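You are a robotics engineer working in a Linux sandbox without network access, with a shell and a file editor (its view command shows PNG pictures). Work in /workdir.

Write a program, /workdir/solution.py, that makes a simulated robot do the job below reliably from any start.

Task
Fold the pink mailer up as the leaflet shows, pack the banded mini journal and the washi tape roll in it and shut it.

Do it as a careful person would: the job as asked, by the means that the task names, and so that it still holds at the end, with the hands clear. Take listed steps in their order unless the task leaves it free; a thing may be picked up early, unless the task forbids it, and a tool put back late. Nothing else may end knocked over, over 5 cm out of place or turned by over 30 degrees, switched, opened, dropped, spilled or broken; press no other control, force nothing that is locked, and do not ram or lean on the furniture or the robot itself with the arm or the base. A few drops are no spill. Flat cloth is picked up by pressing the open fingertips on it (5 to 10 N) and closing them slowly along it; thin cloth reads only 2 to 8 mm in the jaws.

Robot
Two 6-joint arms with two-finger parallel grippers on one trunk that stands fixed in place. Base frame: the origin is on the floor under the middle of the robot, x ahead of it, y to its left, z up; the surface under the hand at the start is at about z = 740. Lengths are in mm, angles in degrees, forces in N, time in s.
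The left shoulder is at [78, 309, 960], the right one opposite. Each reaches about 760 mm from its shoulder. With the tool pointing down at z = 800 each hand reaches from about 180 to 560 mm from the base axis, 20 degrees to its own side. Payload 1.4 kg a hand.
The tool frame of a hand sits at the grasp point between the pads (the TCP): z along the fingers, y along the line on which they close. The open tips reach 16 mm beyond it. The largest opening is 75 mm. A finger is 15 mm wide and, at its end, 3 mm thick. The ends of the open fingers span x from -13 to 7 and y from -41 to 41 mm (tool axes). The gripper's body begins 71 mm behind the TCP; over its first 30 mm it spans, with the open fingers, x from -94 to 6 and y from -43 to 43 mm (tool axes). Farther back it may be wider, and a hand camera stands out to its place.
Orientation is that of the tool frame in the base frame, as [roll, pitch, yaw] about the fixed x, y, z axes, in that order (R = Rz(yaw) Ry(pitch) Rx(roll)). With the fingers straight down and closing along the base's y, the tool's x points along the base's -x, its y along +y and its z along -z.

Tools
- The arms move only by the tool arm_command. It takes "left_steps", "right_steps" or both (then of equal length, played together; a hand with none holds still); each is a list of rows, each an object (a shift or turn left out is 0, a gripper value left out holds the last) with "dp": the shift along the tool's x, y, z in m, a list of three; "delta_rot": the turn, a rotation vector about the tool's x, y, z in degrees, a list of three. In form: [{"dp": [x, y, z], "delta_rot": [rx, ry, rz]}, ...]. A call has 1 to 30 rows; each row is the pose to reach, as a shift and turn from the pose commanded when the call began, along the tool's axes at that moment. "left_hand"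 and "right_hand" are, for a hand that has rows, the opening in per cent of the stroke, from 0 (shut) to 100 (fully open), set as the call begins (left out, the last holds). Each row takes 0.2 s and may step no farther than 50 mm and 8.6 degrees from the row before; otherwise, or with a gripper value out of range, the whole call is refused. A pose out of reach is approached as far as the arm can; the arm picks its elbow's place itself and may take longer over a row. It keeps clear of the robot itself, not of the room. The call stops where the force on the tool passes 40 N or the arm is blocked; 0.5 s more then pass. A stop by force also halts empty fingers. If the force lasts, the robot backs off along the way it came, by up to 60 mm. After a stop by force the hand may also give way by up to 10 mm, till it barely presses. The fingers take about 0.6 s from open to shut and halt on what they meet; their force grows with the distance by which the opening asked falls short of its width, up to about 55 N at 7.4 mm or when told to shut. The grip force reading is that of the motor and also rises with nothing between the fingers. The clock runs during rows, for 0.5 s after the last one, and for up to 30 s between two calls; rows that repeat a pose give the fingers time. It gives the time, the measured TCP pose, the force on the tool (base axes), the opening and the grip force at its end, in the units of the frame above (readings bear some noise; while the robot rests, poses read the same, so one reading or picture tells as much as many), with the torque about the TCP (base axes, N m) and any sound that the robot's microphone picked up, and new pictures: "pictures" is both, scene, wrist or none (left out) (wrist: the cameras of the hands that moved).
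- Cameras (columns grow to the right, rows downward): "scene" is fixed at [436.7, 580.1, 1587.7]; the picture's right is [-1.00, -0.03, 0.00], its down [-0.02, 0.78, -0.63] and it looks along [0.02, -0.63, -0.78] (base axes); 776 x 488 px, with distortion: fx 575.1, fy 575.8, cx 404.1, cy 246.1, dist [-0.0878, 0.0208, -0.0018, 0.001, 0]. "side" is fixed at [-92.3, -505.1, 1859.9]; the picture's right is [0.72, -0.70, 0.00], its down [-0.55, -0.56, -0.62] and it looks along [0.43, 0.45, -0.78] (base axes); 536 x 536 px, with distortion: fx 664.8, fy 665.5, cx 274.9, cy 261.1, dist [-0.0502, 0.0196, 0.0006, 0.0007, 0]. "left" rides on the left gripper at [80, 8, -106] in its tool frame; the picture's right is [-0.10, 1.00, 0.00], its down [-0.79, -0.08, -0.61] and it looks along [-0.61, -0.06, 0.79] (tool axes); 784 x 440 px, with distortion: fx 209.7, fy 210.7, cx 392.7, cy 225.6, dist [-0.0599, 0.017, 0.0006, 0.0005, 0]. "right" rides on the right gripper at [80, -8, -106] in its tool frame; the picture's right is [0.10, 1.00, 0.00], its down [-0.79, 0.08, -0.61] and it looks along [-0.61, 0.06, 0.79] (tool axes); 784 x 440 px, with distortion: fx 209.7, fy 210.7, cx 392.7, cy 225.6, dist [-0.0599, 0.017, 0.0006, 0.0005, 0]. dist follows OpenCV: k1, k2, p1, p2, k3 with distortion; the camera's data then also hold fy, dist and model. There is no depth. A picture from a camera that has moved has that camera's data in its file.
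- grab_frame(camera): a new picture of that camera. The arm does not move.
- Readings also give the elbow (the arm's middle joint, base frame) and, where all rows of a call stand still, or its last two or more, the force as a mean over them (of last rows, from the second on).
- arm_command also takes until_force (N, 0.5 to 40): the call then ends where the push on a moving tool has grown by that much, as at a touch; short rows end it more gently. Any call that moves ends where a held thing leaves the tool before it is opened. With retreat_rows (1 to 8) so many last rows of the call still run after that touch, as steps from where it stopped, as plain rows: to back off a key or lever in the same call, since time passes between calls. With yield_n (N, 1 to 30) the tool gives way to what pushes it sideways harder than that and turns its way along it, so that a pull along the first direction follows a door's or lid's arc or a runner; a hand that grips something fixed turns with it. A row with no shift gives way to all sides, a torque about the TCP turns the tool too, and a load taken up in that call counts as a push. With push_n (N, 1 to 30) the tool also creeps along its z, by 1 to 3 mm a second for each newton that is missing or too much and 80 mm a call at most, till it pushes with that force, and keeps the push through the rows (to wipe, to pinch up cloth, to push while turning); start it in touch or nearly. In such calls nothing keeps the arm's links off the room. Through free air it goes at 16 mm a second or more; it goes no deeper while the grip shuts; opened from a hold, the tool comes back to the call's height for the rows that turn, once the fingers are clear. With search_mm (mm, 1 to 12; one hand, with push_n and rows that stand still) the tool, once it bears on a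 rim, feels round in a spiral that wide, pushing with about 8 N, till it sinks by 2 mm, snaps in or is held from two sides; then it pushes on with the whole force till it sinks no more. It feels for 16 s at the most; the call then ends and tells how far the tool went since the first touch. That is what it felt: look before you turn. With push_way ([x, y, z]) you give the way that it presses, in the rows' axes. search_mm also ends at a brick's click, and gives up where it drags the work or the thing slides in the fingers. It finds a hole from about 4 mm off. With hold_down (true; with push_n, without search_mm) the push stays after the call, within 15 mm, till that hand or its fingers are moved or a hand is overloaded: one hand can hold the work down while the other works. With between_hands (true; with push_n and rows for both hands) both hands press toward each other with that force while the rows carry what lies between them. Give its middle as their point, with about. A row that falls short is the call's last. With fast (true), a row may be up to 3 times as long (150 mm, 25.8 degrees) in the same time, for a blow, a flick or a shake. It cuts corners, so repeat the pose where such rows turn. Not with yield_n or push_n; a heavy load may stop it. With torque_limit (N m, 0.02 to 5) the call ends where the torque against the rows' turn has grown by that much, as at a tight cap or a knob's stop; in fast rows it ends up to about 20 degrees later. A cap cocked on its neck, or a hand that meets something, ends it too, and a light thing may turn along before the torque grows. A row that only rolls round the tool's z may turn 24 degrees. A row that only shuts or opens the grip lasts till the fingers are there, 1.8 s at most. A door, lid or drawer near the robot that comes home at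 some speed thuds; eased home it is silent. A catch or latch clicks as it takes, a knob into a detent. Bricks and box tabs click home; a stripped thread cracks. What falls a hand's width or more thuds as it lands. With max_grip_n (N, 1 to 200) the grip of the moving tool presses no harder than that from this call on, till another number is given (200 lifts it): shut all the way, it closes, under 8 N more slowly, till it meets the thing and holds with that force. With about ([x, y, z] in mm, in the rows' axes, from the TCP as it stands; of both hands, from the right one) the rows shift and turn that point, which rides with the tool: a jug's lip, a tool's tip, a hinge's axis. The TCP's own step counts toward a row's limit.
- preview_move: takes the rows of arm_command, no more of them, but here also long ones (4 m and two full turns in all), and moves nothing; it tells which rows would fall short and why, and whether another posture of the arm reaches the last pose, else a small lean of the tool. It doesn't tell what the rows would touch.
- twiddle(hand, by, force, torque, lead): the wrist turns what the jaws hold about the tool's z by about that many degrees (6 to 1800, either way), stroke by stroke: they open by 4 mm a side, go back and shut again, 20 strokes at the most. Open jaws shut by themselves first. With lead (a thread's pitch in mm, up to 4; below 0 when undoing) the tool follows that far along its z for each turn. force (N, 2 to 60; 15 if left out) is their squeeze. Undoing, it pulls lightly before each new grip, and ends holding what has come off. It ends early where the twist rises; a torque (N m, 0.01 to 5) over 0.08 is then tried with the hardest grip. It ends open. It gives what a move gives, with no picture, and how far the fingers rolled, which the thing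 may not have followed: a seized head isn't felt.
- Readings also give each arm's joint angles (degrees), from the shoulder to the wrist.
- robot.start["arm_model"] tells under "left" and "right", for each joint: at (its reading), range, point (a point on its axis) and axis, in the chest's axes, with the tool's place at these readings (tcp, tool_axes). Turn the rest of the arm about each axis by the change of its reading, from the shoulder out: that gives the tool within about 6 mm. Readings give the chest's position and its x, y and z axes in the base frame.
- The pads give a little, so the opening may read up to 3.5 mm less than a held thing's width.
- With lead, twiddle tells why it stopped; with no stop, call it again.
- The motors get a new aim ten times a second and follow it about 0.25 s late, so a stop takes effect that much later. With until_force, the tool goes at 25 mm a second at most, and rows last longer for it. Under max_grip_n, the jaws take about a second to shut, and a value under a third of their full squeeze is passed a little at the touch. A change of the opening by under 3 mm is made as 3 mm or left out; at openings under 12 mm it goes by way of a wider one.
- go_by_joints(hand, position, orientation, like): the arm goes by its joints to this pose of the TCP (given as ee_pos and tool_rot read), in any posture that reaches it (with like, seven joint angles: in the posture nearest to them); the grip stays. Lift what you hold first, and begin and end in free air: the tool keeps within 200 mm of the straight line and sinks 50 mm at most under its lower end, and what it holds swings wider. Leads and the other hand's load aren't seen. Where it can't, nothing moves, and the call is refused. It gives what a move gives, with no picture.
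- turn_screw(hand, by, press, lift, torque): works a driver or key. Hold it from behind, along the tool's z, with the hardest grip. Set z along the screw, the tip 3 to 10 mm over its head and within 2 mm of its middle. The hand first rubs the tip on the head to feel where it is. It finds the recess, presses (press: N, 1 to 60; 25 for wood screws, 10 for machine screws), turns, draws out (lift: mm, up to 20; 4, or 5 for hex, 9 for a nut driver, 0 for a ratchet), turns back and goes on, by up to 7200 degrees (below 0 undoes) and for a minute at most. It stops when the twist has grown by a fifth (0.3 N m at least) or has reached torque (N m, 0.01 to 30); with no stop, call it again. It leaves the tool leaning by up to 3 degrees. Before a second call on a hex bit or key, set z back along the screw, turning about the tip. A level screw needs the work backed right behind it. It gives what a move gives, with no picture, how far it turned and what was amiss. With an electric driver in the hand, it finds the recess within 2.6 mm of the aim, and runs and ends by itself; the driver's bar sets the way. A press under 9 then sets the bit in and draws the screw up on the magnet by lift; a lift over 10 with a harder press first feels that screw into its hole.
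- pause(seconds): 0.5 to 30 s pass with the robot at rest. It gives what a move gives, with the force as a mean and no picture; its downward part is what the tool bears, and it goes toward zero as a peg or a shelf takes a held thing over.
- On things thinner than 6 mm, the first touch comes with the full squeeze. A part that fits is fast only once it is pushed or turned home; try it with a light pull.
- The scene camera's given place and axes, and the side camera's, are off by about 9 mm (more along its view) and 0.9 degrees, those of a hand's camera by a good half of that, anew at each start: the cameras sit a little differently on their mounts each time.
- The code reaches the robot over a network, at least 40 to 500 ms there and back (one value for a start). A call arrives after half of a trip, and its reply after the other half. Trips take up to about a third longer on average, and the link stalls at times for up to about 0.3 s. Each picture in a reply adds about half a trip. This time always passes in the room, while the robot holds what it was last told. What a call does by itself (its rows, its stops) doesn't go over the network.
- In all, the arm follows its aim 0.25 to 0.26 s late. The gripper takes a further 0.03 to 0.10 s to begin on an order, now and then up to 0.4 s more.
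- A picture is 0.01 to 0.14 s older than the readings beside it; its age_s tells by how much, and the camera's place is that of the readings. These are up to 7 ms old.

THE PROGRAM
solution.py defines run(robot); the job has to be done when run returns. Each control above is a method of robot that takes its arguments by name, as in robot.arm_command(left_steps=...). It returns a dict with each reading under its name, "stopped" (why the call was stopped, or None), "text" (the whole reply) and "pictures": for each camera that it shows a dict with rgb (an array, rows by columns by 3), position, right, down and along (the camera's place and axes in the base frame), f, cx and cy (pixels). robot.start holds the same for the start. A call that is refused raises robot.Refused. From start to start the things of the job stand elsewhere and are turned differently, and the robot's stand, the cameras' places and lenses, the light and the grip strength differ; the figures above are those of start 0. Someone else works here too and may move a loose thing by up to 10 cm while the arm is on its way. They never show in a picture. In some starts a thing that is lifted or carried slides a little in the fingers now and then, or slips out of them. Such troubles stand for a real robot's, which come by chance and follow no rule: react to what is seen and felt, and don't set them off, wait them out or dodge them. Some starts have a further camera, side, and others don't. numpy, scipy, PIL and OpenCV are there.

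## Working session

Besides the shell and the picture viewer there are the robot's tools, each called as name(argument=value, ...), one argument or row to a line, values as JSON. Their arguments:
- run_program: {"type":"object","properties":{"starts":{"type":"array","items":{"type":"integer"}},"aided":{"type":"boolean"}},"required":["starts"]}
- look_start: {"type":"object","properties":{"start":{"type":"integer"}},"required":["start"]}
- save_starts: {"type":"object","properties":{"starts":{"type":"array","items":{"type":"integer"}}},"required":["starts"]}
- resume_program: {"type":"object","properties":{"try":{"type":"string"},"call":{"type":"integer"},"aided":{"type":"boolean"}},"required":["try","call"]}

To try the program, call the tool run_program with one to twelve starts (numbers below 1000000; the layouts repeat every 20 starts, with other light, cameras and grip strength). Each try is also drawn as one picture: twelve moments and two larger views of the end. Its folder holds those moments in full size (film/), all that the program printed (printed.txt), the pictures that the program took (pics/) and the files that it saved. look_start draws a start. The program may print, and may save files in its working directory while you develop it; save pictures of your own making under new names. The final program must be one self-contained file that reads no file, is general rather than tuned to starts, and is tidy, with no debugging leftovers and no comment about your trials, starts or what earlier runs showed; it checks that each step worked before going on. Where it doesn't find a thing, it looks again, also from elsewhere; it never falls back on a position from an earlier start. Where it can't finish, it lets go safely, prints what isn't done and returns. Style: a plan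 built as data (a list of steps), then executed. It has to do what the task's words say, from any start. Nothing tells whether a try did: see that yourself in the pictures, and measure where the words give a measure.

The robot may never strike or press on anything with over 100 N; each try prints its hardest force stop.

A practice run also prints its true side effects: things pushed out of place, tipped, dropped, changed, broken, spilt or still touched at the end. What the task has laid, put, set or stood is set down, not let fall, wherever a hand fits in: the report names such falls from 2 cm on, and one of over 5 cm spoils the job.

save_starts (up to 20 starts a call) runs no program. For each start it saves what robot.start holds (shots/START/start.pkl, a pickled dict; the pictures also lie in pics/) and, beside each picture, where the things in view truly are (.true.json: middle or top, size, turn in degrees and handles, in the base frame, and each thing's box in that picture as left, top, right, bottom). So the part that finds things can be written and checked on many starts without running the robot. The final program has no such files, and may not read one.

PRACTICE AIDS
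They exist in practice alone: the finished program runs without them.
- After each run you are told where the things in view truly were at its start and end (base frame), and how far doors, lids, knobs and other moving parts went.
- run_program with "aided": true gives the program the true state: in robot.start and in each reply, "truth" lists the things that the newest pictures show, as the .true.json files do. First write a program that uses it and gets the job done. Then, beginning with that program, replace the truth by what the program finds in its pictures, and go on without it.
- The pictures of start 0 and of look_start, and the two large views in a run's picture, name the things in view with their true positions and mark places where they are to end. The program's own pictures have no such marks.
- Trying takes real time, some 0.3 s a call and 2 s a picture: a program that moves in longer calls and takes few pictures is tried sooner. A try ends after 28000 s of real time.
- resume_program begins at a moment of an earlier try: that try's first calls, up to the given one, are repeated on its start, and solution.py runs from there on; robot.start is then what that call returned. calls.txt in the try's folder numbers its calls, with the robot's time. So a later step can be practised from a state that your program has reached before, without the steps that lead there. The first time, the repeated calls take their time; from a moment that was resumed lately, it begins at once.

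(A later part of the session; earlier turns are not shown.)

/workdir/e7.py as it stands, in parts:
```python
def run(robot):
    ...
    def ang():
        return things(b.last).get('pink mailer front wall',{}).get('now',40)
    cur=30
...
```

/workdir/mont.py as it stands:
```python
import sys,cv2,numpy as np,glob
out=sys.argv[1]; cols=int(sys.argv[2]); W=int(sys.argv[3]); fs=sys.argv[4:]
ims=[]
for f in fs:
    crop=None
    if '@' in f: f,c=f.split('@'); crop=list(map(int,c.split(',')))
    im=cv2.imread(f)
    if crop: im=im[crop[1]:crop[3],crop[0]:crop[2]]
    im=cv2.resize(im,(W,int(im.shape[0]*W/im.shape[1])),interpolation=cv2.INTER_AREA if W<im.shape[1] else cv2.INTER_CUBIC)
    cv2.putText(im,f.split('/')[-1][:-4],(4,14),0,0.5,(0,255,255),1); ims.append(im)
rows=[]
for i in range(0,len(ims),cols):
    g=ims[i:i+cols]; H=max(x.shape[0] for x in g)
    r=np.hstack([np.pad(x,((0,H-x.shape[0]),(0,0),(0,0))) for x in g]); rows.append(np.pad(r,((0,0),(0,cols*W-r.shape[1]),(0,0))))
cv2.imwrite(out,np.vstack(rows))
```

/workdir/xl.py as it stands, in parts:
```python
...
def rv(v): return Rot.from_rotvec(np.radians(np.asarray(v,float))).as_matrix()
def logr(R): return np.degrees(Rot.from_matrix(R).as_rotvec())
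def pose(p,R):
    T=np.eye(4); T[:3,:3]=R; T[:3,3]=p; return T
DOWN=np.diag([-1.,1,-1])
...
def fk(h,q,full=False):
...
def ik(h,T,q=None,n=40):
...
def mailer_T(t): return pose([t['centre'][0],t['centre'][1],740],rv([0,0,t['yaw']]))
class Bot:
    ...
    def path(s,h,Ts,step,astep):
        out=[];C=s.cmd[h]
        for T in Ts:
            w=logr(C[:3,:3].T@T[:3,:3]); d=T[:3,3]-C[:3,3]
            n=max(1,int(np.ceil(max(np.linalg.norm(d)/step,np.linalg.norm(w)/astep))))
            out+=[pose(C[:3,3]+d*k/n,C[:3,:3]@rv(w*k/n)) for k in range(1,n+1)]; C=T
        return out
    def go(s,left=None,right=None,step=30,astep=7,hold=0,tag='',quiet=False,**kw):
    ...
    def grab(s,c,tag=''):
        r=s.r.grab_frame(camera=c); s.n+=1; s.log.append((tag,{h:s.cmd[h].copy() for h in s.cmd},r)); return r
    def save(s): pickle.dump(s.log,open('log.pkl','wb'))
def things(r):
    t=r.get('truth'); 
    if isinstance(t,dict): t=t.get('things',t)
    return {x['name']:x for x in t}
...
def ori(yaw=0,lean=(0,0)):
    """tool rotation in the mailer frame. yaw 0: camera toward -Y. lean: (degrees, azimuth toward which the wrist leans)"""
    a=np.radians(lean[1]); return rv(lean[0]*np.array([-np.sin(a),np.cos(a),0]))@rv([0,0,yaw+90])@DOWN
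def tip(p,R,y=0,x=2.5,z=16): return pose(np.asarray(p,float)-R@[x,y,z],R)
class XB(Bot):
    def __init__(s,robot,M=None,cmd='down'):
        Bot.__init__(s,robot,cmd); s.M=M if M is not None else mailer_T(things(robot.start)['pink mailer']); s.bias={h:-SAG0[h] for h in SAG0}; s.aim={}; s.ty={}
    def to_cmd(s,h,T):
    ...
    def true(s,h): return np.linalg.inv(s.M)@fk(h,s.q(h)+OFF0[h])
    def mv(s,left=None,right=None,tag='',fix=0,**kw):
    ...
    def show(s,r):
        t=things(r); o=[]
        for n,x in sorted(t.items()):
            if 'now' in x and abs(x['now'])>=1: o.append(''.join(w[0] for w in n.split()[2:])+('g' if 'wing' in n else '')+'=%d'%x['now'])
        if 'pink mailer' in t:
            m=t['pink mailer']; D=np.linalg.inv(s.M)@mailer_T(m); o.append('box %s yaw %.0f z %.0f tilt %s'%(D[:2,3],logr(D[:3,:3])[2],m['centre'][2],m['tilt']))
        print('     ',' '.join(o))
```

View /workdir/v/m.png

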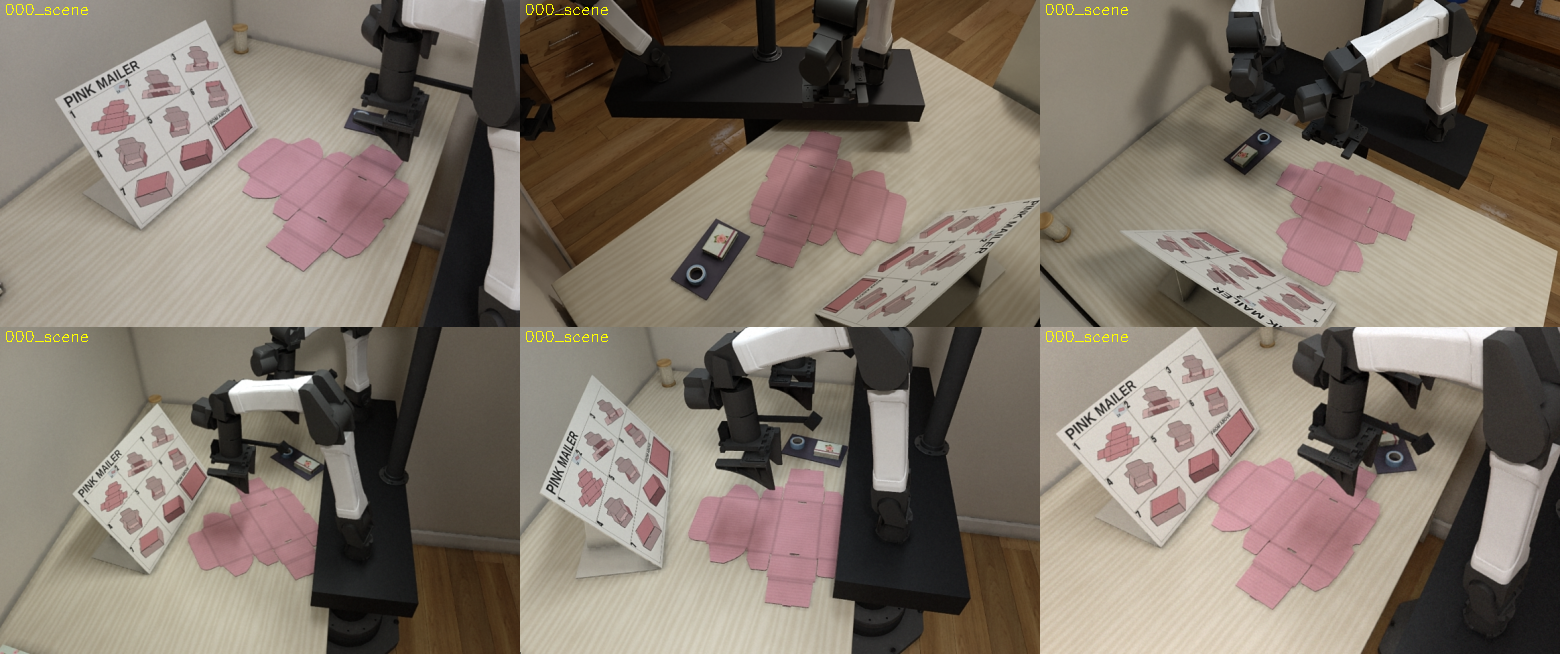

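```bash
cd /workdir
cat > feas.py <<'E'
from xl import *
def hand_pts(w=0):
    P=[]
    prof=[(7,16,3),(-2,16,3),(7,0,5),(-20,0,5),(7,-22,12),(-50,-22,12),(-100,-33,15),(7,-45,20),(-100,-50,15),(-11,8,4),(-35,-11,8),(-75,-27,13),(7,-11,8),(7,8,4),(7,-33,15)]
    for s in (-1,1):
        for x,z,t in prof: P+=[(x,s*w/2,z,0),(x,s*(w/2+t),z,0)]
    for x in (-94,-44,6):
        for y in (-43,0,43): P+=[(x,y,-71,0),(x,y,-101,0)]
    P+=[(85,0,-118,18),(55,0,-120,7),(30,0,-120,7),(-44,0,-125,33),(-44,0,-160,35)]
    return np.array(P,float)
def arm_spheres(h,q,w=0):
    T,J,ps=fk(h,q,True); H=hand_pts(w); S=[np.c_[H[:,:3]@T[:3,:3].T+T[:3,3],H[:,3]]]
    a5=J[3:,4]; c5=T[:3,3]+T[:3,:3]@[-44,0,-166.3]
    S.append([np.r_[c5+a5*k,36] for k in (0,40,70)]); S.append([np.r_[ps[3],42]])
    S.append([np.r_[ps[2]+(ps[3]-ps[2])*k,35] for k in (0,.25,.5,.75)])
    return np.vstack(S)
def guard(h,q,w=0):
    S=arm_spheres(h,q,w); lo=np.array([-100,-400,805]); hi=np.array([160,400,890])
    d=np.linalg.norm(np.maximum(0,np.maximum(lo-S[:,:3],S[:,:3]-hi)),axis=1)-S[:,3]
    return d.min()
def margin(h,Ts,M,w=40):
    """worst joint-limit margin (deg) / guard margin (mm/3) along a path"""
    q=None; m=99; why=''
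    for T in Ts:
        Tb=M@T
        if q is None:
            s=1 if h=='left' else -1; j1=-s*np.degrees(np.arctan2(Tb[1,3]-300*s,Tb[0,3]-60))
            best=None
            for j6 in (0,-90,90):
                r=ik(h,Tb,[j1,40,100,40,90,j6],40)
                if best is None or r[1]+r[2]<best[1]+best[2]: best=r
                if r[1]+r[2]<0.1: break
            q,e,a=best
        else: q,e,a=ik(h,Tb,q,30)
        mm=np.minimum(q-QLO,QHI-q); k=mm.argmin(); v=mm[k]-e/3-a; g=guard(h,q,w)/3
        if v<m: m=v; why='J%d'%(k+1)
        if g<m: m=g; why='G '
    return m,why
def Mat(x,y,yaw): return mailer_T({'centre':[x,y],'yaw':yaw})
def scan(name,h,Ts,xs,ys=(100,230),yaws=(-110,-90,-70,-50),w=40):
    print(name)
    for y in ys:
        for yaw in yaws: print('  y',y,'yaw',yaw,' '.join('%d:%3d%s'%((x,)+margin(h,Ts,Mat(x,y,yaw),w)) for x in xs))
E
cat > t2.py <<'E'
from feas import *
R0=ori(90)
rat=[tip([-89,42,3],rv([a,0,0])@R0,y=-35,x=7) for a in (-3,20,33)]
def bw(th,s=33,x=-110,lean=25):
    R=rv([th-90,0,0])@ori(90,(lean,180)); return tip([x,51.5+s*np.cos(np.radians(th)),1+s*np.sin(np.radians(th))],R,x=7)
scan('ratchet','left',rat,(240,280,320,360,400))
scan('bite','left',[bw(65,50),bw(65),bw(90)],(240,280,320,360,400))
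scan('over','left',[bw(90),bw(120),bw(142)],(320,360,400,440))
E
python3 t2.py
```

```text
ratchet
  y 100 yaw -110 240:  1J3 280:  8G  320: 19G  360: 29J3 400: 37J6
  y 100 yaw -90 240:-22J3 280:  0G  320:  6G  360: 14J6 400: 16J6
  y 100 yaw -70 240:-52J3 280:-40J6 320:-28J6 360:-20J6 400:-14J6
  y 100 yaw -50 240:-107J6 280:-91J6 320:-77J6 360:-66J6 400:-57J6
  y 230 yaw -110 240:  3G  280: 12G  320: 22G  360: 33J3 400: 43J3
  y 230 yaw -90 240:-16J3 280:  0G  320:  6G  360: 16G  400: 27J3
  y 230 yaw -70 240:-49J3 280:-36J3 320: -6J3 360:  5G  400: 14G 
  y 230 yaw -50 240:-64J2 280:-53J3 320:-28J3 360:-17J6 400:-15J6
bite
  y 100 yaw -110 240: 17J4 280:  9J4 320: -1J4 360:-38J4 400:-85J2
  y 100 yaw -90 240: 29G  280: 26J4 320: 20J4 360: 12J4 400:  1J4
  y 100 yaw -70 240:  0G  280: 14G  320: 16J6 360: 14J6 400: 13J6
  y 100 yaw -50 240:-34J3 280:-12J3 320:-12J6 360:-13J6 400:-14J6
  y 230 yaw -110 240: 11J4 280:  3J4 320:-21J4 360:-78J2 400:-80J2
  y 230 yaw -90 240: 20J4 280: 15J4 320:  8J4 360: -2J4 400:-45J4
  y 230 yaw -70 240:  8G  280: 21G  320: 22J4 360: 18J4 400: 12J4
  y 230 yaw -50 240: -1G  280:  0G  320:  7G  360: 17G  400: 18J6
over
  y 100 yaw -110 320: 24G  360: 34J4 400: 26J4 440: 13J4
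  y 100 yaw -90 320: -7G  360:  5G  400: 18G  440: 31G 
  y 100 yaw -70 320:-129J3 360:-61J3 400:-21J4 440:  4J4
  y 100 yaw -50 320:-132J3 360:-77J3 400:-47J3 440:-19J6
  y 230 yaw -110 320: 28G  360: 22J4 400: 13J4 440:-10J4
  y 230 yaw -90 320: 10G  360: 18G  400: 28G  440: 27J4
  y 230 yaw -70 320: -7G  360: -9G  400: -2G  440:  9G 
  y 230 yaw -50 320:-86J3 360:-96J3 400:-61J3 440:-28J4
```

```bash
cd /workdir; cat > box.py <<'E'
def crease(x,y,az):
    """frame of a crease in its parent panel: u along it, v outward at azimuth az, n the inner face's normal"""
    return pose([x,y,0],rv([0,0,az-90]))
def turn(a): return pose([0,0,0],rv([a,0,0]))
TREE={'front':('base',crease(0,-51.5,-90)),'back':('base',crease(0,51.5,90)),'lid':('back',crease(0,58,90)),'flap':('lid',crease(0,100,90))}
for sd,g in (('left',-1),('right',1)):
    az=90-90*g
    TREE.update({sd+' front ear':('front',crease(-85*g,0,180-az)),sd+' back ear':('back',crease(85*g,0,az)),sd+' wing':('lid',crease(77*g,0,az)),
      sd+' outer':('base',crease(88.3*g,0,az)),sd+' top':(sd+' outer',crease(0,57.9,90)),sd+' inner':(sd+' top',crease(0,6.9,90))})
def hinge(name,ang):
    par,C=TREE[name]; return panel(par,ang)@C
def panel(name,ang):
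    return pose([0,0,1.05],np.eye(3)) if name=='base' else hinge(name,ang)@turn(ang.get(name,0))
def hand(th,lean,side):
    """tool rotation in a crease frame: in the plane at angle th, wrist leaning along +u by lean, camera toward side*u"""
    c,s=np.cos(np.radians(lean)),np.sin(np.radians(lean)); z=-np.array([s,c,0]); x=side*np.array([c,-s,0])
    return rv([th,0,0])@np.c_[x,np.cross(z,x),z]
def polar(u,r,th): return np.array([u,r*np.cos(np.radians(th)),r*np.sin(np.radians(th))])
def tname(n):
    w=n.split()
    return 'pink mailer '+{'front':'front wall','back':'back wall','lid':'lid','flap':'tuck flap'}.get(n,n.replace('wing','lid wing').replace('outer','outer wall').replace('inner','inner wall').replace('top','wall top'))
class EB(XB):
    def __init__(s,robot,state=None):
        if state is None: XB.__init__(s,robot); s.ang={}
        else:
            XB.__init__(s,robot,M=np.eye(4),cmd=None); d=pickle.load(open('/workdir/runs/%s/st_%d.pkl'%state,'rb')); s.__dict__.update(d)
    def mark(s,tag=''):
        pickle.dump({k:getattr(s,k) for k in ('cmd','M','ang','bias','n','aim')},open('st_%d.pkl'%s.n,'wb')); print('MARK',s.n,tag)
    def see(s,r=None,upd=True):
        t=things(r or s.last)
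        for n in TREE:
            if tname(n) in t: s.ang[n]=t[tname(n)]['now']
        if upd and 'pink mailer' in t: s.M=mailer_T(t['pink mailer'])
    def look(s,c='scene'):
        r=s.grab(c); s.show(r); s.see(r)
    def wait(s,t): s.last=s.r.pause(seconds=t); s.n+=1
    def ratchet(s,h,name,u,width,side,lean=0,N=24,grip=12,roll=33,d=10,tag=''):
        C=hinge(name,s.ang); th=s.ang.get(name,0); w0=min(74,d+width*np.cos(np.radians(th))+7)
        def t(a,w,dz=0): return C@tip([u,-d,1+dz],hand(90+a,lean,side),-side*w/2,x=7)
        s.ty[h]=-side*w0/2; H=h+'_hand'
        s.mv(**{h:t(-3,w0,70),H:w0/.75},quiet=True)
        s.mv(**{h:t(-3,w0,10)},fix=1,quiet=True)
        s.mv(**{h:[t(-3,w0,-2),(t(-3,w0),[0,0,-N])]},step=3,quiet=True)
        s.mv(**{h:(t(-3,w0-8),[0,0,-N]),H:0},max_grip_n=grip,hold=6,quiet=True)
        for a in (roll*.55,roll):
            w=s.last[h+'_width']; s.mv(**{h:(t(a,w),[0,0,-N])},tag=name+' a%d'%a,pictures='wrist' if a==roll else None,step=5,astep=3,quiet=a<roll)
        s.mv(**{h:(t(roll*.55,w),[0,0,-N])},step=8,astep=4,quiet=True)
        s.mv(**{h:[(t(10,74),[0,0,-8]),t(0,74,10),t(0,74,50)],H:100},step=10,astep=4,pictures='wrist',quiet=True); s.see(); s.ty[h]=0
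E
cat > e9.py <<'E'
def run(robot):
    b=EB(robot)
    b.go(right=pose([330,-330,950],DOWN),quiet=True)
    def dr(dz): return tip([0,45,2+dz],ori(90))
    b.mv(left=[dr(80),dr(10)],fix=1,left_hand=100,quiet=True)
    b.mv(left=[dr(-2),(dr(0),[0,0,-8])],step=3,tag='press')
    M0=b.M; path=[]
    for k in np.linspace(0.1,1,10):
        Mk=mailer_T({'centre':[390-90*k,70+130*k],'yaw':-108+15*k}); d=np.linalg.inv(M0)[:3,:3]@[-.57,.82,0]
        path.append((np.linalg.inv(M0)@Mk@dr(0),np.r_[3*d[:2],-8]))
    b.mv(left=path,step=8,tag='drag')
    b.mv(left=pose([0,0,60],np.eye(3))@path[-1][0],pictures='wrist',quiet=True); b.see(); print(b.M[:3,3])
    b.mark('dragged')
    for k in range(3): b.ratchet('left','back',-89,56,1)
    b.mark('ratchet')
    b.save()
E
cat xl.py box.py e9.py > solution.py
```

```text
(no output)
```

run_program(
  starts=[0],
  aided=true,
)

```text
start 0: the program ran to its end; ended at 93 s after 33 calls; force stops 4, the hardest at 50 N; side effects: none; picture: runs/018_start0/film.png
truly, at the start (base frame, mm): pink mailer middle [390.0, 70.0, 741.0], turned -108.0 degrees; banded mini journal middle [508.0, -229.0, 752.0], turned -5.0 degrees; pink mailer inside top [394.0, 69.0, 743.0], turned -108.0 degrees; washi tape roll middle [495.0, -323.0, 752.0], turned 171.0 degrees; order board middle [503.0, -269.0, 742.0], turned -9.0 degrees; pink mailer right inner wall middle [333.0, -102.0, 741.0], turned to -0.0 degrees (shut 90.0, open 0.0); pink mailer right wall top middle [343.0, -72.0, 741.0], turned to -0.0 degrees (shut 90.0, open 0.0); pink mailer right back ear middle [431.0, -57.0, 741.0], turned to 0.0 degrees (shut 90.0, open 0.0); pink mailer right outer wall middle [353.0, -42.0, 741.0], turned to -0.0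 degrees (shut 90.0, open 0.0); pink mailer right lid wing middle [511.0, -73.0, 741.0], turned to 0.0 degrees (shut 90.0, open 0.0); pink mailer right front ear middle [281.0, -7.0, 741.0], turned to -0.0 degrees (shut 90.0, open 0.0); pink mailer left front ear middle [349.0, 197.0, 741.0], turned to -0.0 degrees (shut 90.0, open 0.0); pink mailer back wall middle [467.0, 45.0, 741.0], turned to -0.0 degrees (shut 90.0, open 0.0); pink mailer left inner wall middle [447.0, 242.0, 741.0], turned to -0.0 degrees (shut 90.0, open 0.0); pink mailer lid middle [542.0, 20.0, 741.0], turned to -0.0 degrees (shut 90.0, open 0.0); pink mailer left wall top middle [437.0, 212.0, 741.0], turned to -0.0 degrees (shut 90.0, open 0.0)
truly, at the end (base frame, mm): pink mailer middle [252.0, 169.0, 742.0], turned -90.0 degrees; banded mini journal middle [508.0, -229.0, 752.0], turned -5.0 degrees; pink mailer inside top [256.0, 169.0, 743.0], turned -90.0 degrees; washi tape roll middle [495.0, -323.0, 752.0], turned 171.0 degrees; pink mailer left back ear middle [332.0, 276.0, 742.0], turned to 0.6 degrees (shut 90.0, open 0.0); pink mailer left outer wall middle [253.0, 286.0, 742.0], turned to 0.1 degrees (shut 90.0, open 0.0); pink mailer left wall top middle [253.0, 319.0, 742.0], turned to 0.1 degrees (shut 90.0, open 0.0); pink mailer left inner wall middle [254.0, 350.0, 742.0], turned to 0.0 degrees (shut 90.0, open 0.0); pink mailer back wall middle [333.0, 168.0, 742.0], turned to 0.0 degrees (shut 90.0, open 0.0); pink mailer left front ear middle [174.0, 277.0, 742.0], turned to 0.5 degrees (shut 90.0, open 0.0); pink mailer left lid wing middle [413.0, 266.0, 742.0], turned to 0.4 degrees (shut 90.0, open 0.0); pink mailer front wall middle [172.0, 169.0, 742.0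], turned to 0.2 degrees (shut 90.0, open 0.0); pink mailer lid middle [412.0, 168.0, 742.0], turned to -0.1 degrees (shut 90.0, open 0.0); pink mailer right back ear middle [331.0, 61.0, 742.0], turned to 0.1 degrees (shut 90.0, open 0.0); pink mailer right outer wall middle [252.0, 51.0, 742.0], turned to -0.0 degrees (shut 90.0, open 0.0); pink mailer tuck flap middle [487.0, 167.0, 742.0], turned to 0.0 degrees (shut 90.0, open 0.0)
truly, parts that move: pink mailer right inner wall turns from 90 (shut) to 0 (open) degrees: -0 at the start, -0 to -0 on the way, -0 at the end; pink mailer right wall top turns from 90 (shut) to 0 (open) degrees: -0 at the start, -0 to -0 on the way, -0 at the end; pink mailer right back ear turns from 90 (shut) to 0 (open) degrees: 0 at the start, 0 to 0.1 on the way, 0.1 at the end; pink mailer right outer wall turns from 90 (shut) to 0 (open) degrees: -0 at the start, -0 to -0 on the way, -0 at the end; pink mailer right lid wing turns from 90 (shut) to 0 (open) degrees: 0 at the start, 0 to 0 on the way, 0 at the end; pink mailer right front ear turns from 90 (shut) to 0 (open) degrees: -0 at the start, -0 to -0 on the way, 0 at the end; pink mailer left front ear turns from 90 (shut) to 0 (open) degrees: -0 at the start, -0 to 0.6 on the way, 0.5 at the end; pink mailer back wall turns from 90 (shut) to 0 (open) degrees: -0 at the start, -0 to 0.1 on the way, 0 at the end
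4 press l err [-1.1 -0.8 -2.6] F [ 0.3 -0.1  7.8] w 74.8  
5 drag l err [-0.7 -1.8 -1.5] F [2.6 4.  6.1] w 74.8  
      box [-67.8 -95.6] yaw 5 z 742 tilt 0
[320. 164. 740.]
MARK 6 dragged
13 back a33 l err [ -1.9 -29.8  -9.7] F [-1.5 -1.2  5. ] w 0.0 stopped in row 2 (left hand): the force on the tool passed its limit at 46 N (the readings are from after the stop); the commanded pose is now the measured one 
      box [ 0.4 -1.9] yaw 1 z 741 tilt 0
      box [  4.  -21.7] yaw 4 z 742 tilt 0
22 back a33 l err [  0.4 -24.9  -3.8] F [ 0.6 -1.1  1.4] w 0.0 stopped in row 18 (left hand): the force on the tool passed its limit at 50 N (the readings are from after the stop); the commanded pose is now the measured one 
      box [ 0.2 -1. ] yaw 1 z 742 tilt 0
      box [  0.5 -22.2] yaw 4 z 742 tilt 0
  !! back a18 left hand out of reach, approached as far as the arm can: row 10 (row 10: the arm would meet the robot's body; short by 5.0 mm and 1.0 degrees)
  !! back a33 left hand out of reach, approached as far as the arm can: row 2 (row 2: the arm would meet the robot's body; short by 3.0 mm and 2.0 degrees)
31 back a33 l err [ -0.5 -23.4 -12.3] F [-1.1  0.2  4.6] w 0.0 stopped in row 3 (left hand): the force on the tool passed its limit at 46 N (the readings are from after the stop); the commanded pose is now the measured one 
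      box [ 0.3 -4. ] yaw 2 z 742 tilt 0
      box [  1.1 -24. ] yaw 5 z 742 tilt 0
MARK 33 ratchet
```

```bash
cd /workdir
cat > e9.py <<'E'
def run(robot):
    b=EB(robot,('018_start0',6)); s=b; h='left'; side=1
    C=hinge('back',{})
    for u,d,w0,a in ((-89,10,73,-3),(-100,10,74,-3),(-106,8,74,-3)):
        def t(a,w,dz=0): return C@tip([u,-d,1+dz],hand(90+a,0,side),-side*w/2,x=7)
        s.ty[h]=-w0/2
        s.mv(left=t(a,w0,40),left_hand=w0/.75,quiet=True)
        s.mv(left=t(a,w0,10),fix=1,quiet=True)
        s.mv(left=[t(a,w0,-2),(t(a,w0),[0,0,-20])],step=3,pictures='wrist')
        s.mv(left=(t(a,w0-8),[0,0,-20]),left_hand=0,max_grip_n=10,hold=6,pictures='wrist')
        s.mv(left=t(a,w0,30),left_hand=w0/.75,pictures='wrist',quiet=True); s.see()
    b.save()
E
cat xl.py box.py e9.py > solution.py
```

```text
(no output)
```

resume_program(
  try="018_start0",
  call=6,
  aided=true,
)

```text
start 0: the program ran to its end; ended at 59 s after 18 calls; force stops 0; side effects: none; picture: runs/019_start0/film.png
truly, at the start (base frame, mm): pink mailer middle [390.0, 70.0, 741.0], turned -108.0 degrees; banded mini journal middle [508.0, -229.0, 752.0], turned -5.0 degrees; pink mailer inside top [394.0, 69.0, 743.0], turned -108.0 degrees; washi tape roll middle [495.0, -323.0, 752.0], turned 171.0 degrees; order board middle [503.0, -269.0, 742.0], turned -9.0 degrees; pink mailer right inner wall middle [333.0, -102.0, 741.0], turned to -0.0 degrees (shut 90.0, open 0.0); pink mailer right wall top middle [343.0, -72.0, 741.0], turned to -0.0 degrees (shut 90.0, open 0.0); pink mailer right back ear middle [431.0, -57.0, 741.0], turned to 0.0 degrees (shut 90.0, open 0.0); pink mailer right outer wall middle [353.0, -42.0, 741.0],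 turned to -0.0 degrees (shut 90.0, open 0.0); pink mailer right lid wing middle [511.0, -73.0, 741.0], turned to 0.0 degrees (shut 90.0, open 0.0); pink mailer right front ear middle [281.0, -7.0, 741.0], turned to -0.0 degrees (shut 90.0, open 0.0); pink mailer left front ear middle [349.0, 197.0, 741.0], turned to -0.0 degrees (shut 90.0, open 0.0); pink mailer back wall middle [467.0, 45.0, 741.0], turned to -0.0 degrees (shut 90.0, open 0.0); pink mailer left inner wall middle [447.0, 242.0, 741.0], turned to -0.0 degrees (shut 90.0, open 0.0); pink mailer lid middle [542.0, 20.0, 741.0], turned to -0.0 degrees (shut 90.0, open 0.0); pink mailer left wall top middle [437.0, 212.0, 741.0], turned to -0.0 degrees (shut 90.0, open 0.0)
truly, at the end (base frame, mm): pink mailer middle [308.0, 168.0, 742.0], turned -99.0 degrees; banded mini journal middle [508.0, -229.0, 752.0], turned -5.0 degrees; pink mailer inside top [312.0, 167.0, 743.0], turned -99.0 degrees; washi tape roll middle [495.0, -323.0, 752.0], turned 171.0 degrees; pink mailer left outer wall middle [325.0, 284.0, 742.0], turned to 0.0 degrees (shut 90.0, open 0.0); pink mailer left wall top middle [330.0, 316.0, 742.0], turned to 0.2 degrees (shut 90.0, open 0.0); pink mailer left back ear middle [402.0, 262.0, 742.0], turned to 0.1 degrees (shut 90.0, open 0.0); pink mailer left inner wall middle [335.0, 347.0, 742.0], turned to -0.0 degrees (shut 90.0, open 0.0); pink mailer left front ear middle [246.0, 286.0, 742.0], turned to 0.1 degrees (shut 90.0, open 0.0); pink mailer back wall middle [388.0, 156.0, 742.0], turned to 0.0 degrees (shut 90.0, open 0.0); pink mailer left lid wing middle [480.0, 241.0, 742.0], turned to 0.1 degrees (shut 90.0, open 0.0); pink mailer front wall middle [229.0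, 180.0, 742.0], turned to 0.1 degrees (shut 90.0, open 0.0); pink mailer lid middle [465.0, 144.0, 742.0], turned to -0.0 degrees (shut 90.0, open 0.0); pink mailer right back ear middle [370.0, 50.0, 742.0], turned to 0.1 degrees (shut 90.0, open 0.0); pink mailer right outer wall middle [290.0, 52.0, 742.0], turned to 0.0 degrees (shut 90.0, open 0.0); pink mailer right front ear middle [214.0, 73.0, 742.0], turned to 0.0 degrees (shut 90.0, open 0.0)
truly, parts that move: pink mailer right inner wall turns from 90 (shut) to 0 (open) degrees: -0 at the start, -0 to -0 on the way, -0 at the end; pink mailer right wall top turns from 90 (shut) to 0 (open) degrees: -0 at the start, -0 to -0 on the way, -0 at the end; pink mailer right back ear turns from 90 (shut) to 0 (open) degrees: 0 at the start, 0 to 0.1 on the way, 0.1 at the end; pink mailer right outer wall turns from 90 (shut) to 0 (open) degrees: -0 at the start, -0 to -0 on the way, 0 at the end; pink mailer right lid wing turns from 90 (shut) to 0 (open) degrees: 0 at the start, 0 to 0 on the way, 0 at the end; pink mailer right front ear turns from 90 (shut) to 0 (open) degrees: -0 at the start, -0 to -0 on the way, 0 at the end; pink mailer left front ear turns from 90 (shut) to 0 (open) degrees: -0 at the start, -0 to 0.1 on the way, 0.1 at the end; pink mailer back wall turns from 90 (shut) to 0 (open) degrees: -0 at the start, -0 to 0.1 on the way, 0 at the end
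10  l err [-1.3 -3.1 -3.9] F [ 1.2 -2.1 17. ] w 75.1  
      box [0. 0.] yaw -0 z 742 tilt 0
11  l err [-3.5  5.1 -4. ] F [ 0.9  2.7 16.2] w 39.4  
      box [-0.3 -3.1] yaw 1 z 742 tilt 0
      box [-0.1 -4.1] yaw 2 z 742 tilt 0
16  l err [-1.6 -3.1 -4.1] F [ 0.2  1.5 20.3] w 72.8  
      box [0. 0.] yaw 0 z 742 tilt 0
17  l err [-2.   5.3 -4.9] F [-0.6  2.1 18.3] w 39.7  
      box [-0.6 -2.2] yaw 0 z 742 tilt 0
      box [-0.4 -3.1] yaw 1 z 742 tilt 0
22  l err [-1.9 -2.7 -3.7] F [ 1.  -0.1 17.5] w 73.7  
      box [ 0. -0.] yaw -0 z 742 tilt 0
23  l err [-4.6  6.2 -4.1] F [ 1.9 -0.3 14.9] w 36.2  
      box [-1.3 -4.3] yaw 1 z 742 tilt 0
      box [-1.1 -5.3] yaw 1 z 742 tilt 0
```

```bash
cd /workdir; f=($(ls runs/019_start0/pics/*left.png)); echo ${f[@]}; c=@290,130,500,300; python3 mont.py v/m.png 3 500 ${f[1]}$c ${f[4]}$c ${f[7]}$c ${f[2]}$c ${f[5]}$c ${f[8]}$c
```

```text
runs/019_start0/pics/009_left.png runs/019_start0/pics/014_left.png runs/019_start0/pics/016_left.png runs/019_start0/pics/017_left.png runs/019_start0/pics/022_left.png runs/019_start0/pics/024_left.png runs/019_start0/pics/025_left.png runs/019_start0/pics/030_left.png runs/019_start0/pics/032_left.png runs/019_start0/pics/033_left.png
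```

View /workdir/v/m.png

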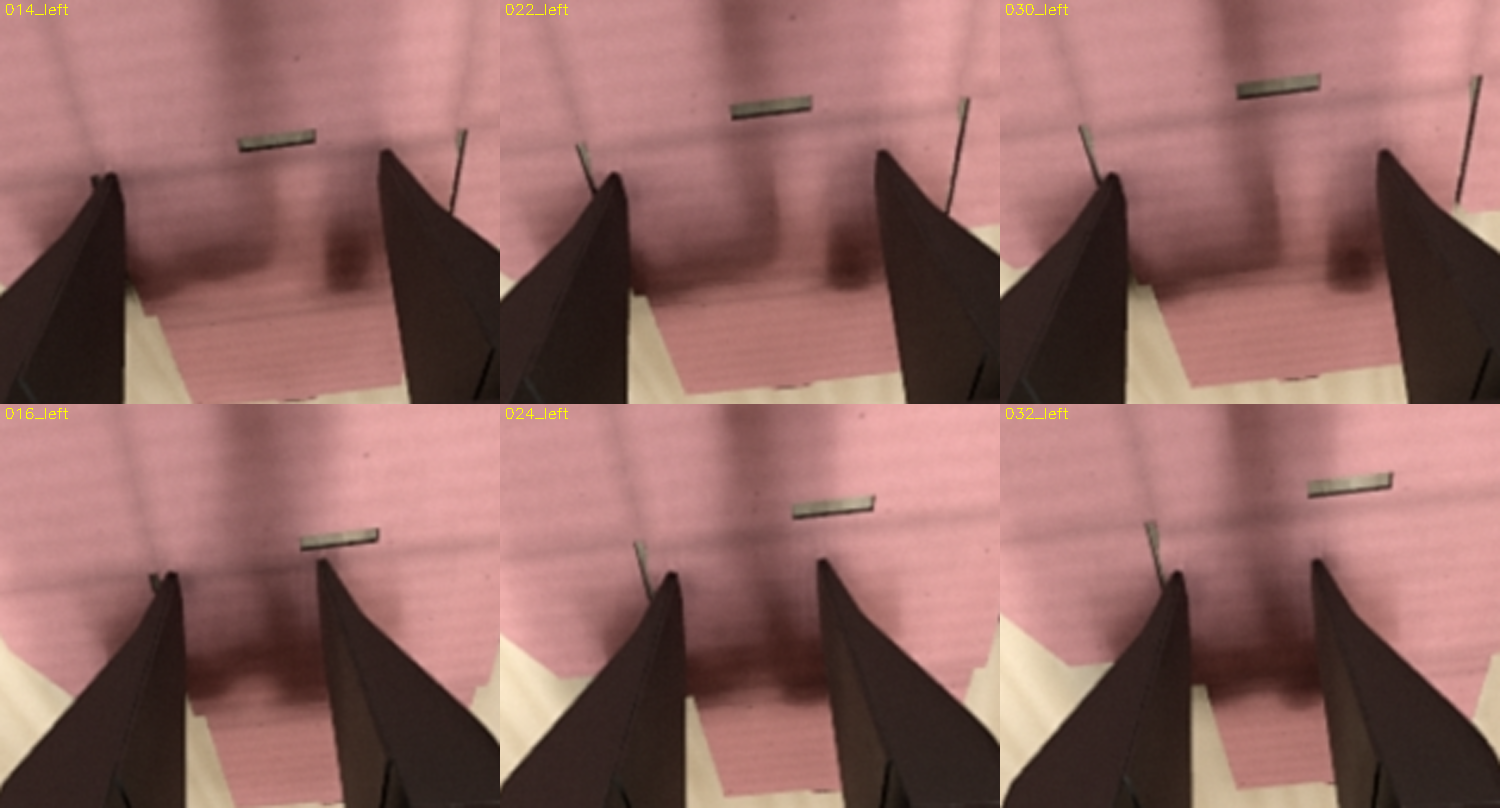

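```bash
cd /workdir; sed -i 's/,-side\*w\/2,x=7)/,side*w\/2,x=7)/; s/s.ty\[h\]=-side\*w0\/2/s.ty[h]=side*w0\/2/' box.py; cat > e9.py <<'E'
def run(robot):
    b=EB(robot,('018_start0',6))
    for k in range(3): b.ratchet('left','back',-90,56,1)
    b.mark('ratchet')
    b.save()
E
cat xl.py box.py e9.py > solution.py
```

```text
(no output)
```

resume_program(
  try="018_start0",
  call=6,
  aided=true,
)

```text
start 0: the program ran to its end; ended at 92 s after 27 calls; force stops 0; side effects: none; picture: runs/020_start0/film.png
truly, at the start (base frame, mm): pink mailer middle [390.0, 70.0, 741.0], turned -108.0 degrees; banded mini journal middle [508.0, -229.0, 752.0], turned -5.0 degrees; pink mailer inside top [394.0, 69.0, 743.0], turned -108.0 degrees; washi tape roll middle [495.0, -323.0, 752.0], turned 171.0 degrees; order board middle [503.0, -269.0, 742.0], turned -9.0 degrees; pink mailer right inner wall middle [333.0, -102.0, 741.0], turned to -0.0 degrees (shut 90.0, open 0.0); pink mailer right wall top middle [343.0, -72.0, 741.0], turned to -0.0 degrees (shut 90.0, open 0.0); pink mailer right back ear middle [431.0, -57.0, 741.0], turned to 0.0 degrees (shut 90.0, open 0.0); pink mailer right outer wall middle [353.0, -42.0, 741.0], turned to -0.0 degrees (shut 90.0, open 0.0); pink mailer right lid wing middle [511.0, -73.0, 741.0], turned to 0.0 degrees (shut 90.0, open 0.0); pink mailer right front ear middle [281.0, -7.0, 741.0], turned to -0.0 degrees (shut 90.0, open 0.0); pink mailer left front ear middle [349.0, 197.0, 741.0], turned to -0.0 degrees (shut 90.0, open 0.0); pink mailer back wall middle [467.0, 45.0, 741.0], turned to -0.0 degrees (shut 90.0, open 0.0); pink mailer left inner wall middle [447.0, 242.0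, 741.0], turned to -0.0 degrees (shut 90.0, open 0.0); pink mailer lid middle [542.0, 20.0, 741.0], turned to -0.0 degrees (shut 90.0, open 0.0); pink mailer left wall top middle [437.0, 212.0, 741.0], turned to -0.0 degrees (shut 90.0, open 0.0)
truly, at the end (base frame, mm): pink mailer middle [244.0, 175.0, 742.0], turned -90.0 degrees; banded mini journal middle [508.0, -229.0, 752.0], turned -5.0 degrees; pink mailer inside top [248.0, 175.0, 743.0], turned -90.0 degrees; washi tape roll middle [495.0, -323.0, 752.0], turned 171.0 degrees; pink mailer left back ear middle [323.0, 283.0, 742.0], turned to 0.0 degrees (shut 90.0, open 0.0); pink mailer left lid wing middle [404.0, 273.0, 742.0], turned to 0.2 degrees (shut 90.0, open 0.0); pink mailer back wall middle [325.0, 175.0, 742.0], turned to -0.0 degrees (shut 90.0, open 0.0); pink mailer lid middle [403.0, 175.0, 742.0], turned to 0.0 degrees (shut 90.0, open 0.0); pink mailer left outer wall middle [244.0, 293.0, 742.0], turned to 0.1 degrees (shut 90.0, open 0.0); pink mailer left wall top middle [244.0, 325.0, 742.0], turned to -0.0 degrees (shut 90.0, open 0.0); pink mailer tuck flap middle [479.0, 175.0, 742.0], turned to -0.0 degrees (shut 90.0, open 0.0); pink mailer left inner wall middle [244.0, 357.0, 742.0], turned to -0.0 degrees (shut 90.0, open 0.0); pink mailer right lid wing middle [404.0, 77.0, 742.0], turned to 0.2 degrees (shut 90.0, open 0.0); pink mailer right back ear middle [323.0, 68.0, 742.0], turned to 0.1 degrees (shut 90.0, open 0.0); pink mailer left front ear middle [165.0, 283.0, 742.0], turned to 0.0 degrees (shut 90.0, open 0.0); pink mailer front wall middle [164.0, 175.0, 742.0], turned to 0.1 degrees (shut 90.0, open 0.0)
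truly, parts that move: pink mailer right inner wall turns from 90 (shut) to 0 (open) degrees: -0 at the start, -0 to -0 on the way, -0 at the end; pink mailer right wall top turns from 90 (shut) to 0 (open) degrees: -0 at the start, -0 to -0 on the way, -0 at the end; pink mailer right back ear turns from 90 (shut) to 0 (open) degrees: 0 at the start, 0 to 0.1 on the way, 0.1 at the end; pink mailer right outer wall turns from 90 (shut) to 0 (open) degrees: -0 at the start, -0 to -0 on the way, 0 at the end; pink mailer right lid wing turns from 90 (shut) to 0 (open) degrees: 0 at the start, 0 to 0.3 on the way, 0.2 at the end; pink mailer right front ear turns from 90 (shut) to 0 (open) degrees: -0 at the start, -0 to -0 on the way, 0 at the end; pink mailer left front ear turns from 90 (shut) to 0 (open) degrees: -0 at the start, -0 to -0 on the way, 0 at the end; pink mailer back wall turns from 90 (shut) to 0 (open) degrees: -0 at the start, -0.1 to -0 on the way, -0 at the end
13 back a33 l err [-8.4 14.6  3.5] F [-0.3  0.   0.8] w 0.0 stopped in row 12 (left hand): the arm was blocked (hand on something outside); the commanded pose is now the measured one 
      box [ -3.1 -13. ] yaw 1 z 742 tilt 0
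      box [  1.4 -19.2] yaw 3 z 742 tilt 0
22 back a33 l err [-9.9 -8.5 -2.6] F [ 0.1  5.2 11.8] w 0.0  
      box [ -1.2 -27.6] yaw 4 z 742 tilt 0
      box [  0.5 -31.4] yaw 5 z 742 tilt 0
31 back a33 l err [-10.9 -11.9   0.5] F [ 1.6  4.9 11.4] w 0.3  
      box [ -0.8 -25.2] yaw 5 z 742 tilt 0
      box [ -0.7 -26.2] yaw 5 z 742 tilt 0
MARK 33 ratchet
```

```bash
cd /workdir; cat > e9.py <<'E'
def run(robot):
    b=EB(robot,('018_start0',6)); s=b; h='left'; side=1
    C=hinge('back',{})
    for u,d,w0,a in ((-90,10,73,0),(-100,8,74,-3),(-108,6,74,-3)):
        def t(a,w,dz=0): return C@tip([u,-d,1+dz],hand(90+a,0,side),side*w/2,x=7)
        s.ty[h]=w0/2
        s.mv(left=t(a,w0,40),left_hand=w0/.75,quiet=True)
        s.mv(left=t(a,w0,10),fix=1,quiet=True)
        s.mv(left=[t(a,w0,-2),(t(a,w0),[0,0,-20])],step=3,pictures='wrist'); print(logr(s.true(h)[:3,:3]@s.aim[h][:3,:3].T))
        s.mv(left=(t(a,w0-8),[0,0,-20]),left_hand=0,max_grip_n=10,hold=6,pictures='wrist')
        s.mv(left=t(a,w0,30),left_hand=w0/.75,pictures='wrist',quiet=True); s.see()
    b.save()
E
cat xl.py box.py e9.py > solution.py
```

```text
(no output)
```

resume_program(
  try="018_start0",
  call=6,
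  aided=true,
)

```text
start 0: the program ran to its end; ended at 55 s after 18 calls; force stops 0; side effects: none; picture: runs/021_start0/film.png
truly, at the start (base frame, mm): pink mailer middle [390.0, 70.0, 741.0], turned -108.0 degrees; banded mini journal middle [508.0, -229.0, 752.0], turned -5.0 degrees; pink mailer inside top [394.0, 69.0, 743.0], turned -108.0 degrees; washi tape roll middle [495.0, -323.0, 752.0], turned 171.0 degrees; order board middle [503.0, -269.0, 742.0], turned -9.0 degrees; pink mailer right inner wall middle [333.0, -102.0, 741.0], turned to -0.0 degrees (shut 90.0, open 0.0); pink mailer right wall top middle [343.0, -72.0, 741.0], turned to -0.0 degrees (shut 90.0, open 0.0); pink mailer right back ear middle [431.0, -57.0, 741.0], turned to 0.0 degrees (shut 90.0, open 0.0); pink mailer right outer wall middle [353.0, -42.0, 741.0], turned to -0.0 degrees (shut 90.0, open 0.0); pink mailer right lid wing middle [511.0, -73.0, 741.0], turned to 0.0 degrees (shut 90.0, open 0.0); pink mailer right front ear middle [281.0, -7.0, 741.0], turned to -0.0 degrees (shut 90.0, open 0.0); pink mailer left front ear middle [349.0, 197.0, 741.0], turned to -0.0 degrees (shut 90.0, open 0.0); pink mailer back wall middle [467.0, 45.0, 741.0], turned to -0.0 degrees (shut 90.0, open 0.0); pink mailer left inner wall middle [447.0, 242.0, 741.0], turned to -0.0 degrees (shut 90.0, open 0.0); pink mailer lid middle [542.0, 20.0, 741.0], turned to -0.0 degrees (shut 90.0, open 0.0); pink mailer left wall top middle [437.0, 212.0, 741.0], turned to -0.0 degrees (shut 90.0, open 0.0)
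truly, at the end (base frame, mm): pink mailer middle [310.0, 172.0, 742.0], turned -107.0 degrees; banded mini journal middle [508.0, -229.0, 752.0], turned -5.0 degrees; pink mailer inside top [314.0, 171.0, 743.0], turned -107.0 degrees; washi tape roll middle [495.0, -323.0, 752.0], turned 171.0 degrees; pink mailer left back ear middle [417.0, 252.0, 742.0], turned to 0.0 degrees (shut 90.0, open 0.0); pink mailer left lid wing middle [491.0, 219.0, 742.0], turned to 0.1 degrees (shut 90.0, open 0.0); pink mailer left outer wall middle [345.0, 285.0, 742.0], turned to 0.1 degrees (shut 90.0, open 0.0); pink mailer left wall top middle [354.0, 315.0, 742.0], turned to 0.0 degrees (shut 90.0, open 0.0); pink mailer left inner wall middle [363.0, 346.0, 742.0], turned to 0.0 degrees (shut 90.0, open 0.0); pink mailer back wall middle [387.0, 148.0, 742.0], turned to 0.0 degrees (shut 90.0, open 0.0); pink mailer lid middle [462.0, 125.0, 742.0], turned to -0.0 degrees (shut 90.0, open 0.0); pink mailer left front ear middle [266.0, 298.0, 742.0], turned to 0.1 degrees (shut 90.0, open 0.0); pink mailer tuck flap middle [534.0, 103.0, 742.0], turned to 0.0 degrees (shut 90.0, open 0.0); pink mailer front wall middle [233.0, 196.0, 742.0], turned to 0.2 degrees (shut 90.0, open 0.0); pink mailer right back ear middle [354.0, 46.0, 742.0], turned to 0.1 degrees (shut 90.0, open 0.0); pink mailer right lid wing middle [434.0, 31.0, 742.0], turned to 0.2 degrees (shut 90.0, open 0.0)
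truly, parts that move: pink mailer right inner wall turns from 90 (shut) to 0 (open) degrees: -0 at the start, -0 to -0 on the way, -0 at the end; pink mailer right wall top turns from 90 (shut) to 0 (open) degrees: -0 at the start, -0 to -0 on the way, -0 at the end; pink mailer right back ear turns from 90 (shut) to 0 (open) degrees: 0 at the start, 0 to 0.1 on the way, 0.1 at the end; pink mailer right outer wall turns from 90 (shut) to 0 (open) degrees: -0 at the start, -0 to -0 on the way, 0 at the end; pink mailer right lid wing turns from 90 (shut) to 0 (open) degrees: 0 at the start, 0 to 0.3 on the way, 0.2 at the end; pink mailer right front ear turns from 90 (shut) to 0 (open) degrees: -0 at the start, -0 to -0 on the way, 0 at the end; pink mailer left front ear turns from 90 (shut) to 0 (open) degrees: -0 at the start, -0 to 0.1 on the way, 0.1 at the end; pink mailer back wall turns from 90 (shut) to 0 (open) degrees: -0 at the start, -0 to 0.1 on the way, 0 at the end
10  l err [-2.2 -1.6 -4.4] F [ 0.3 -0.4 18.5] w 75.1  
      box [0. 0.] yaw -0 z 741 tilt 0
[-0.3  1.3 -0.1]
11  l err [-4.6 -2.6 -4.4] F [ 1.  -1.  16.1] w 53.1  
      box [-1.  -0.2] yaw -0 z 742 tilt 0
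      box [-0.5 -2.2] yaw 1 z 742 tilt 0
16  l err [-3.2  1.1 -2.6] F [-0.6 -5.2 21.4] w 72.5  
      box [0. 0.] yaw 0 z 742 tilt 0
[ 0.7  0.9 -1. ]
17  l err [-3.  12.1 -5. ] F [-0.3 -1.6 14.6] w 48.7  
      box [0. 0.] yaw 0 z 742 tilt 0
      box [-0.4  2. ] yaw 0 z 742 tilt 0
22  l err [-3.3  0.2 -2.6] F [ 0.3 -3.4 19.9] w 73.7  
      box [-0.  0.] yaw 0 z 742 tilt 0
[ 0.4  0.5 -1.3]
23  l err [-4.   2.9 -4.7] F [-0.4  1.4 17.4] w 41.8  
      box [-0.  0.] yaw 0 z 742 tilt 0
      box [ -4.8 -11.2] yaw -5 z 742 tilt 0
```

```bash
cd /workdir; f=($(ls runs/021_start0/pics/*left.png)); c=@290,130,500,300; python3 mont.py v/m.png 3 420 ${f[1]}$c ${f[4]}$c ${f[7]}$c ${f[2]}$c ${f[5]}$c ${f[8]}$c
```

```text
(no output)
```

View /workdir/v/m.png

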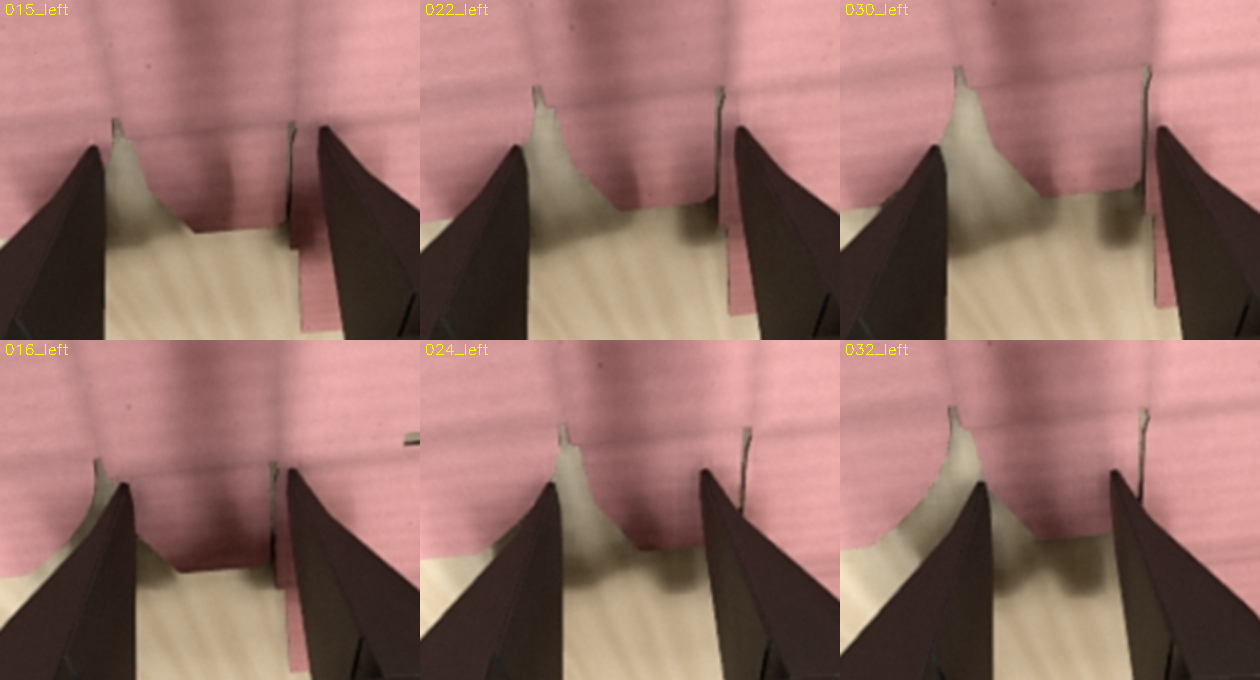

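```bash
cd /workdir; cat > e9.py <<'E'
def run(robot):
    b=EB(robot,('018_start0',6)); s=b; h='left'; side=1
    C=hinge('back',{})
    for u,d,w0,a,L in ((-94,10,71,-2.5,0),(-102,10,71,-4,0),(-90,10,71,-3,20),(-100,10,71,-3,20)):
        def t(a,w,dz=0): return C@tip([u,-d,1+dz],hand(90+a,L,side),side*w/2,x=7)
        s.ty[h]=w0/2
        s.mv(left=t(a,w0,40),left_hand=w0/.75,quiet=True)
        s.mv(left=t(a,w0,10),fix=1,quiet=True)
        s.mv(left=[t(a,w0,-2),(t(a,w0),[0,0,-24])],step=3,pictures='wrist',quiet=True)
        W=[]
        for k in range(4):
            s.mv(left=(t(a,w0-8),[0,0,-24]),left_hand=0,max_grip_n=7,hold=2,quiet=True); W.append(s.last['left_width'])
        print(W); s.grab('left')
        s.mv(left=t(a,w0,30),pictures='wrist',quiet=True); s.see()
    b.save()
E
cat xl.py box.py e9.py > solution.py
```

```text
(no output)
```

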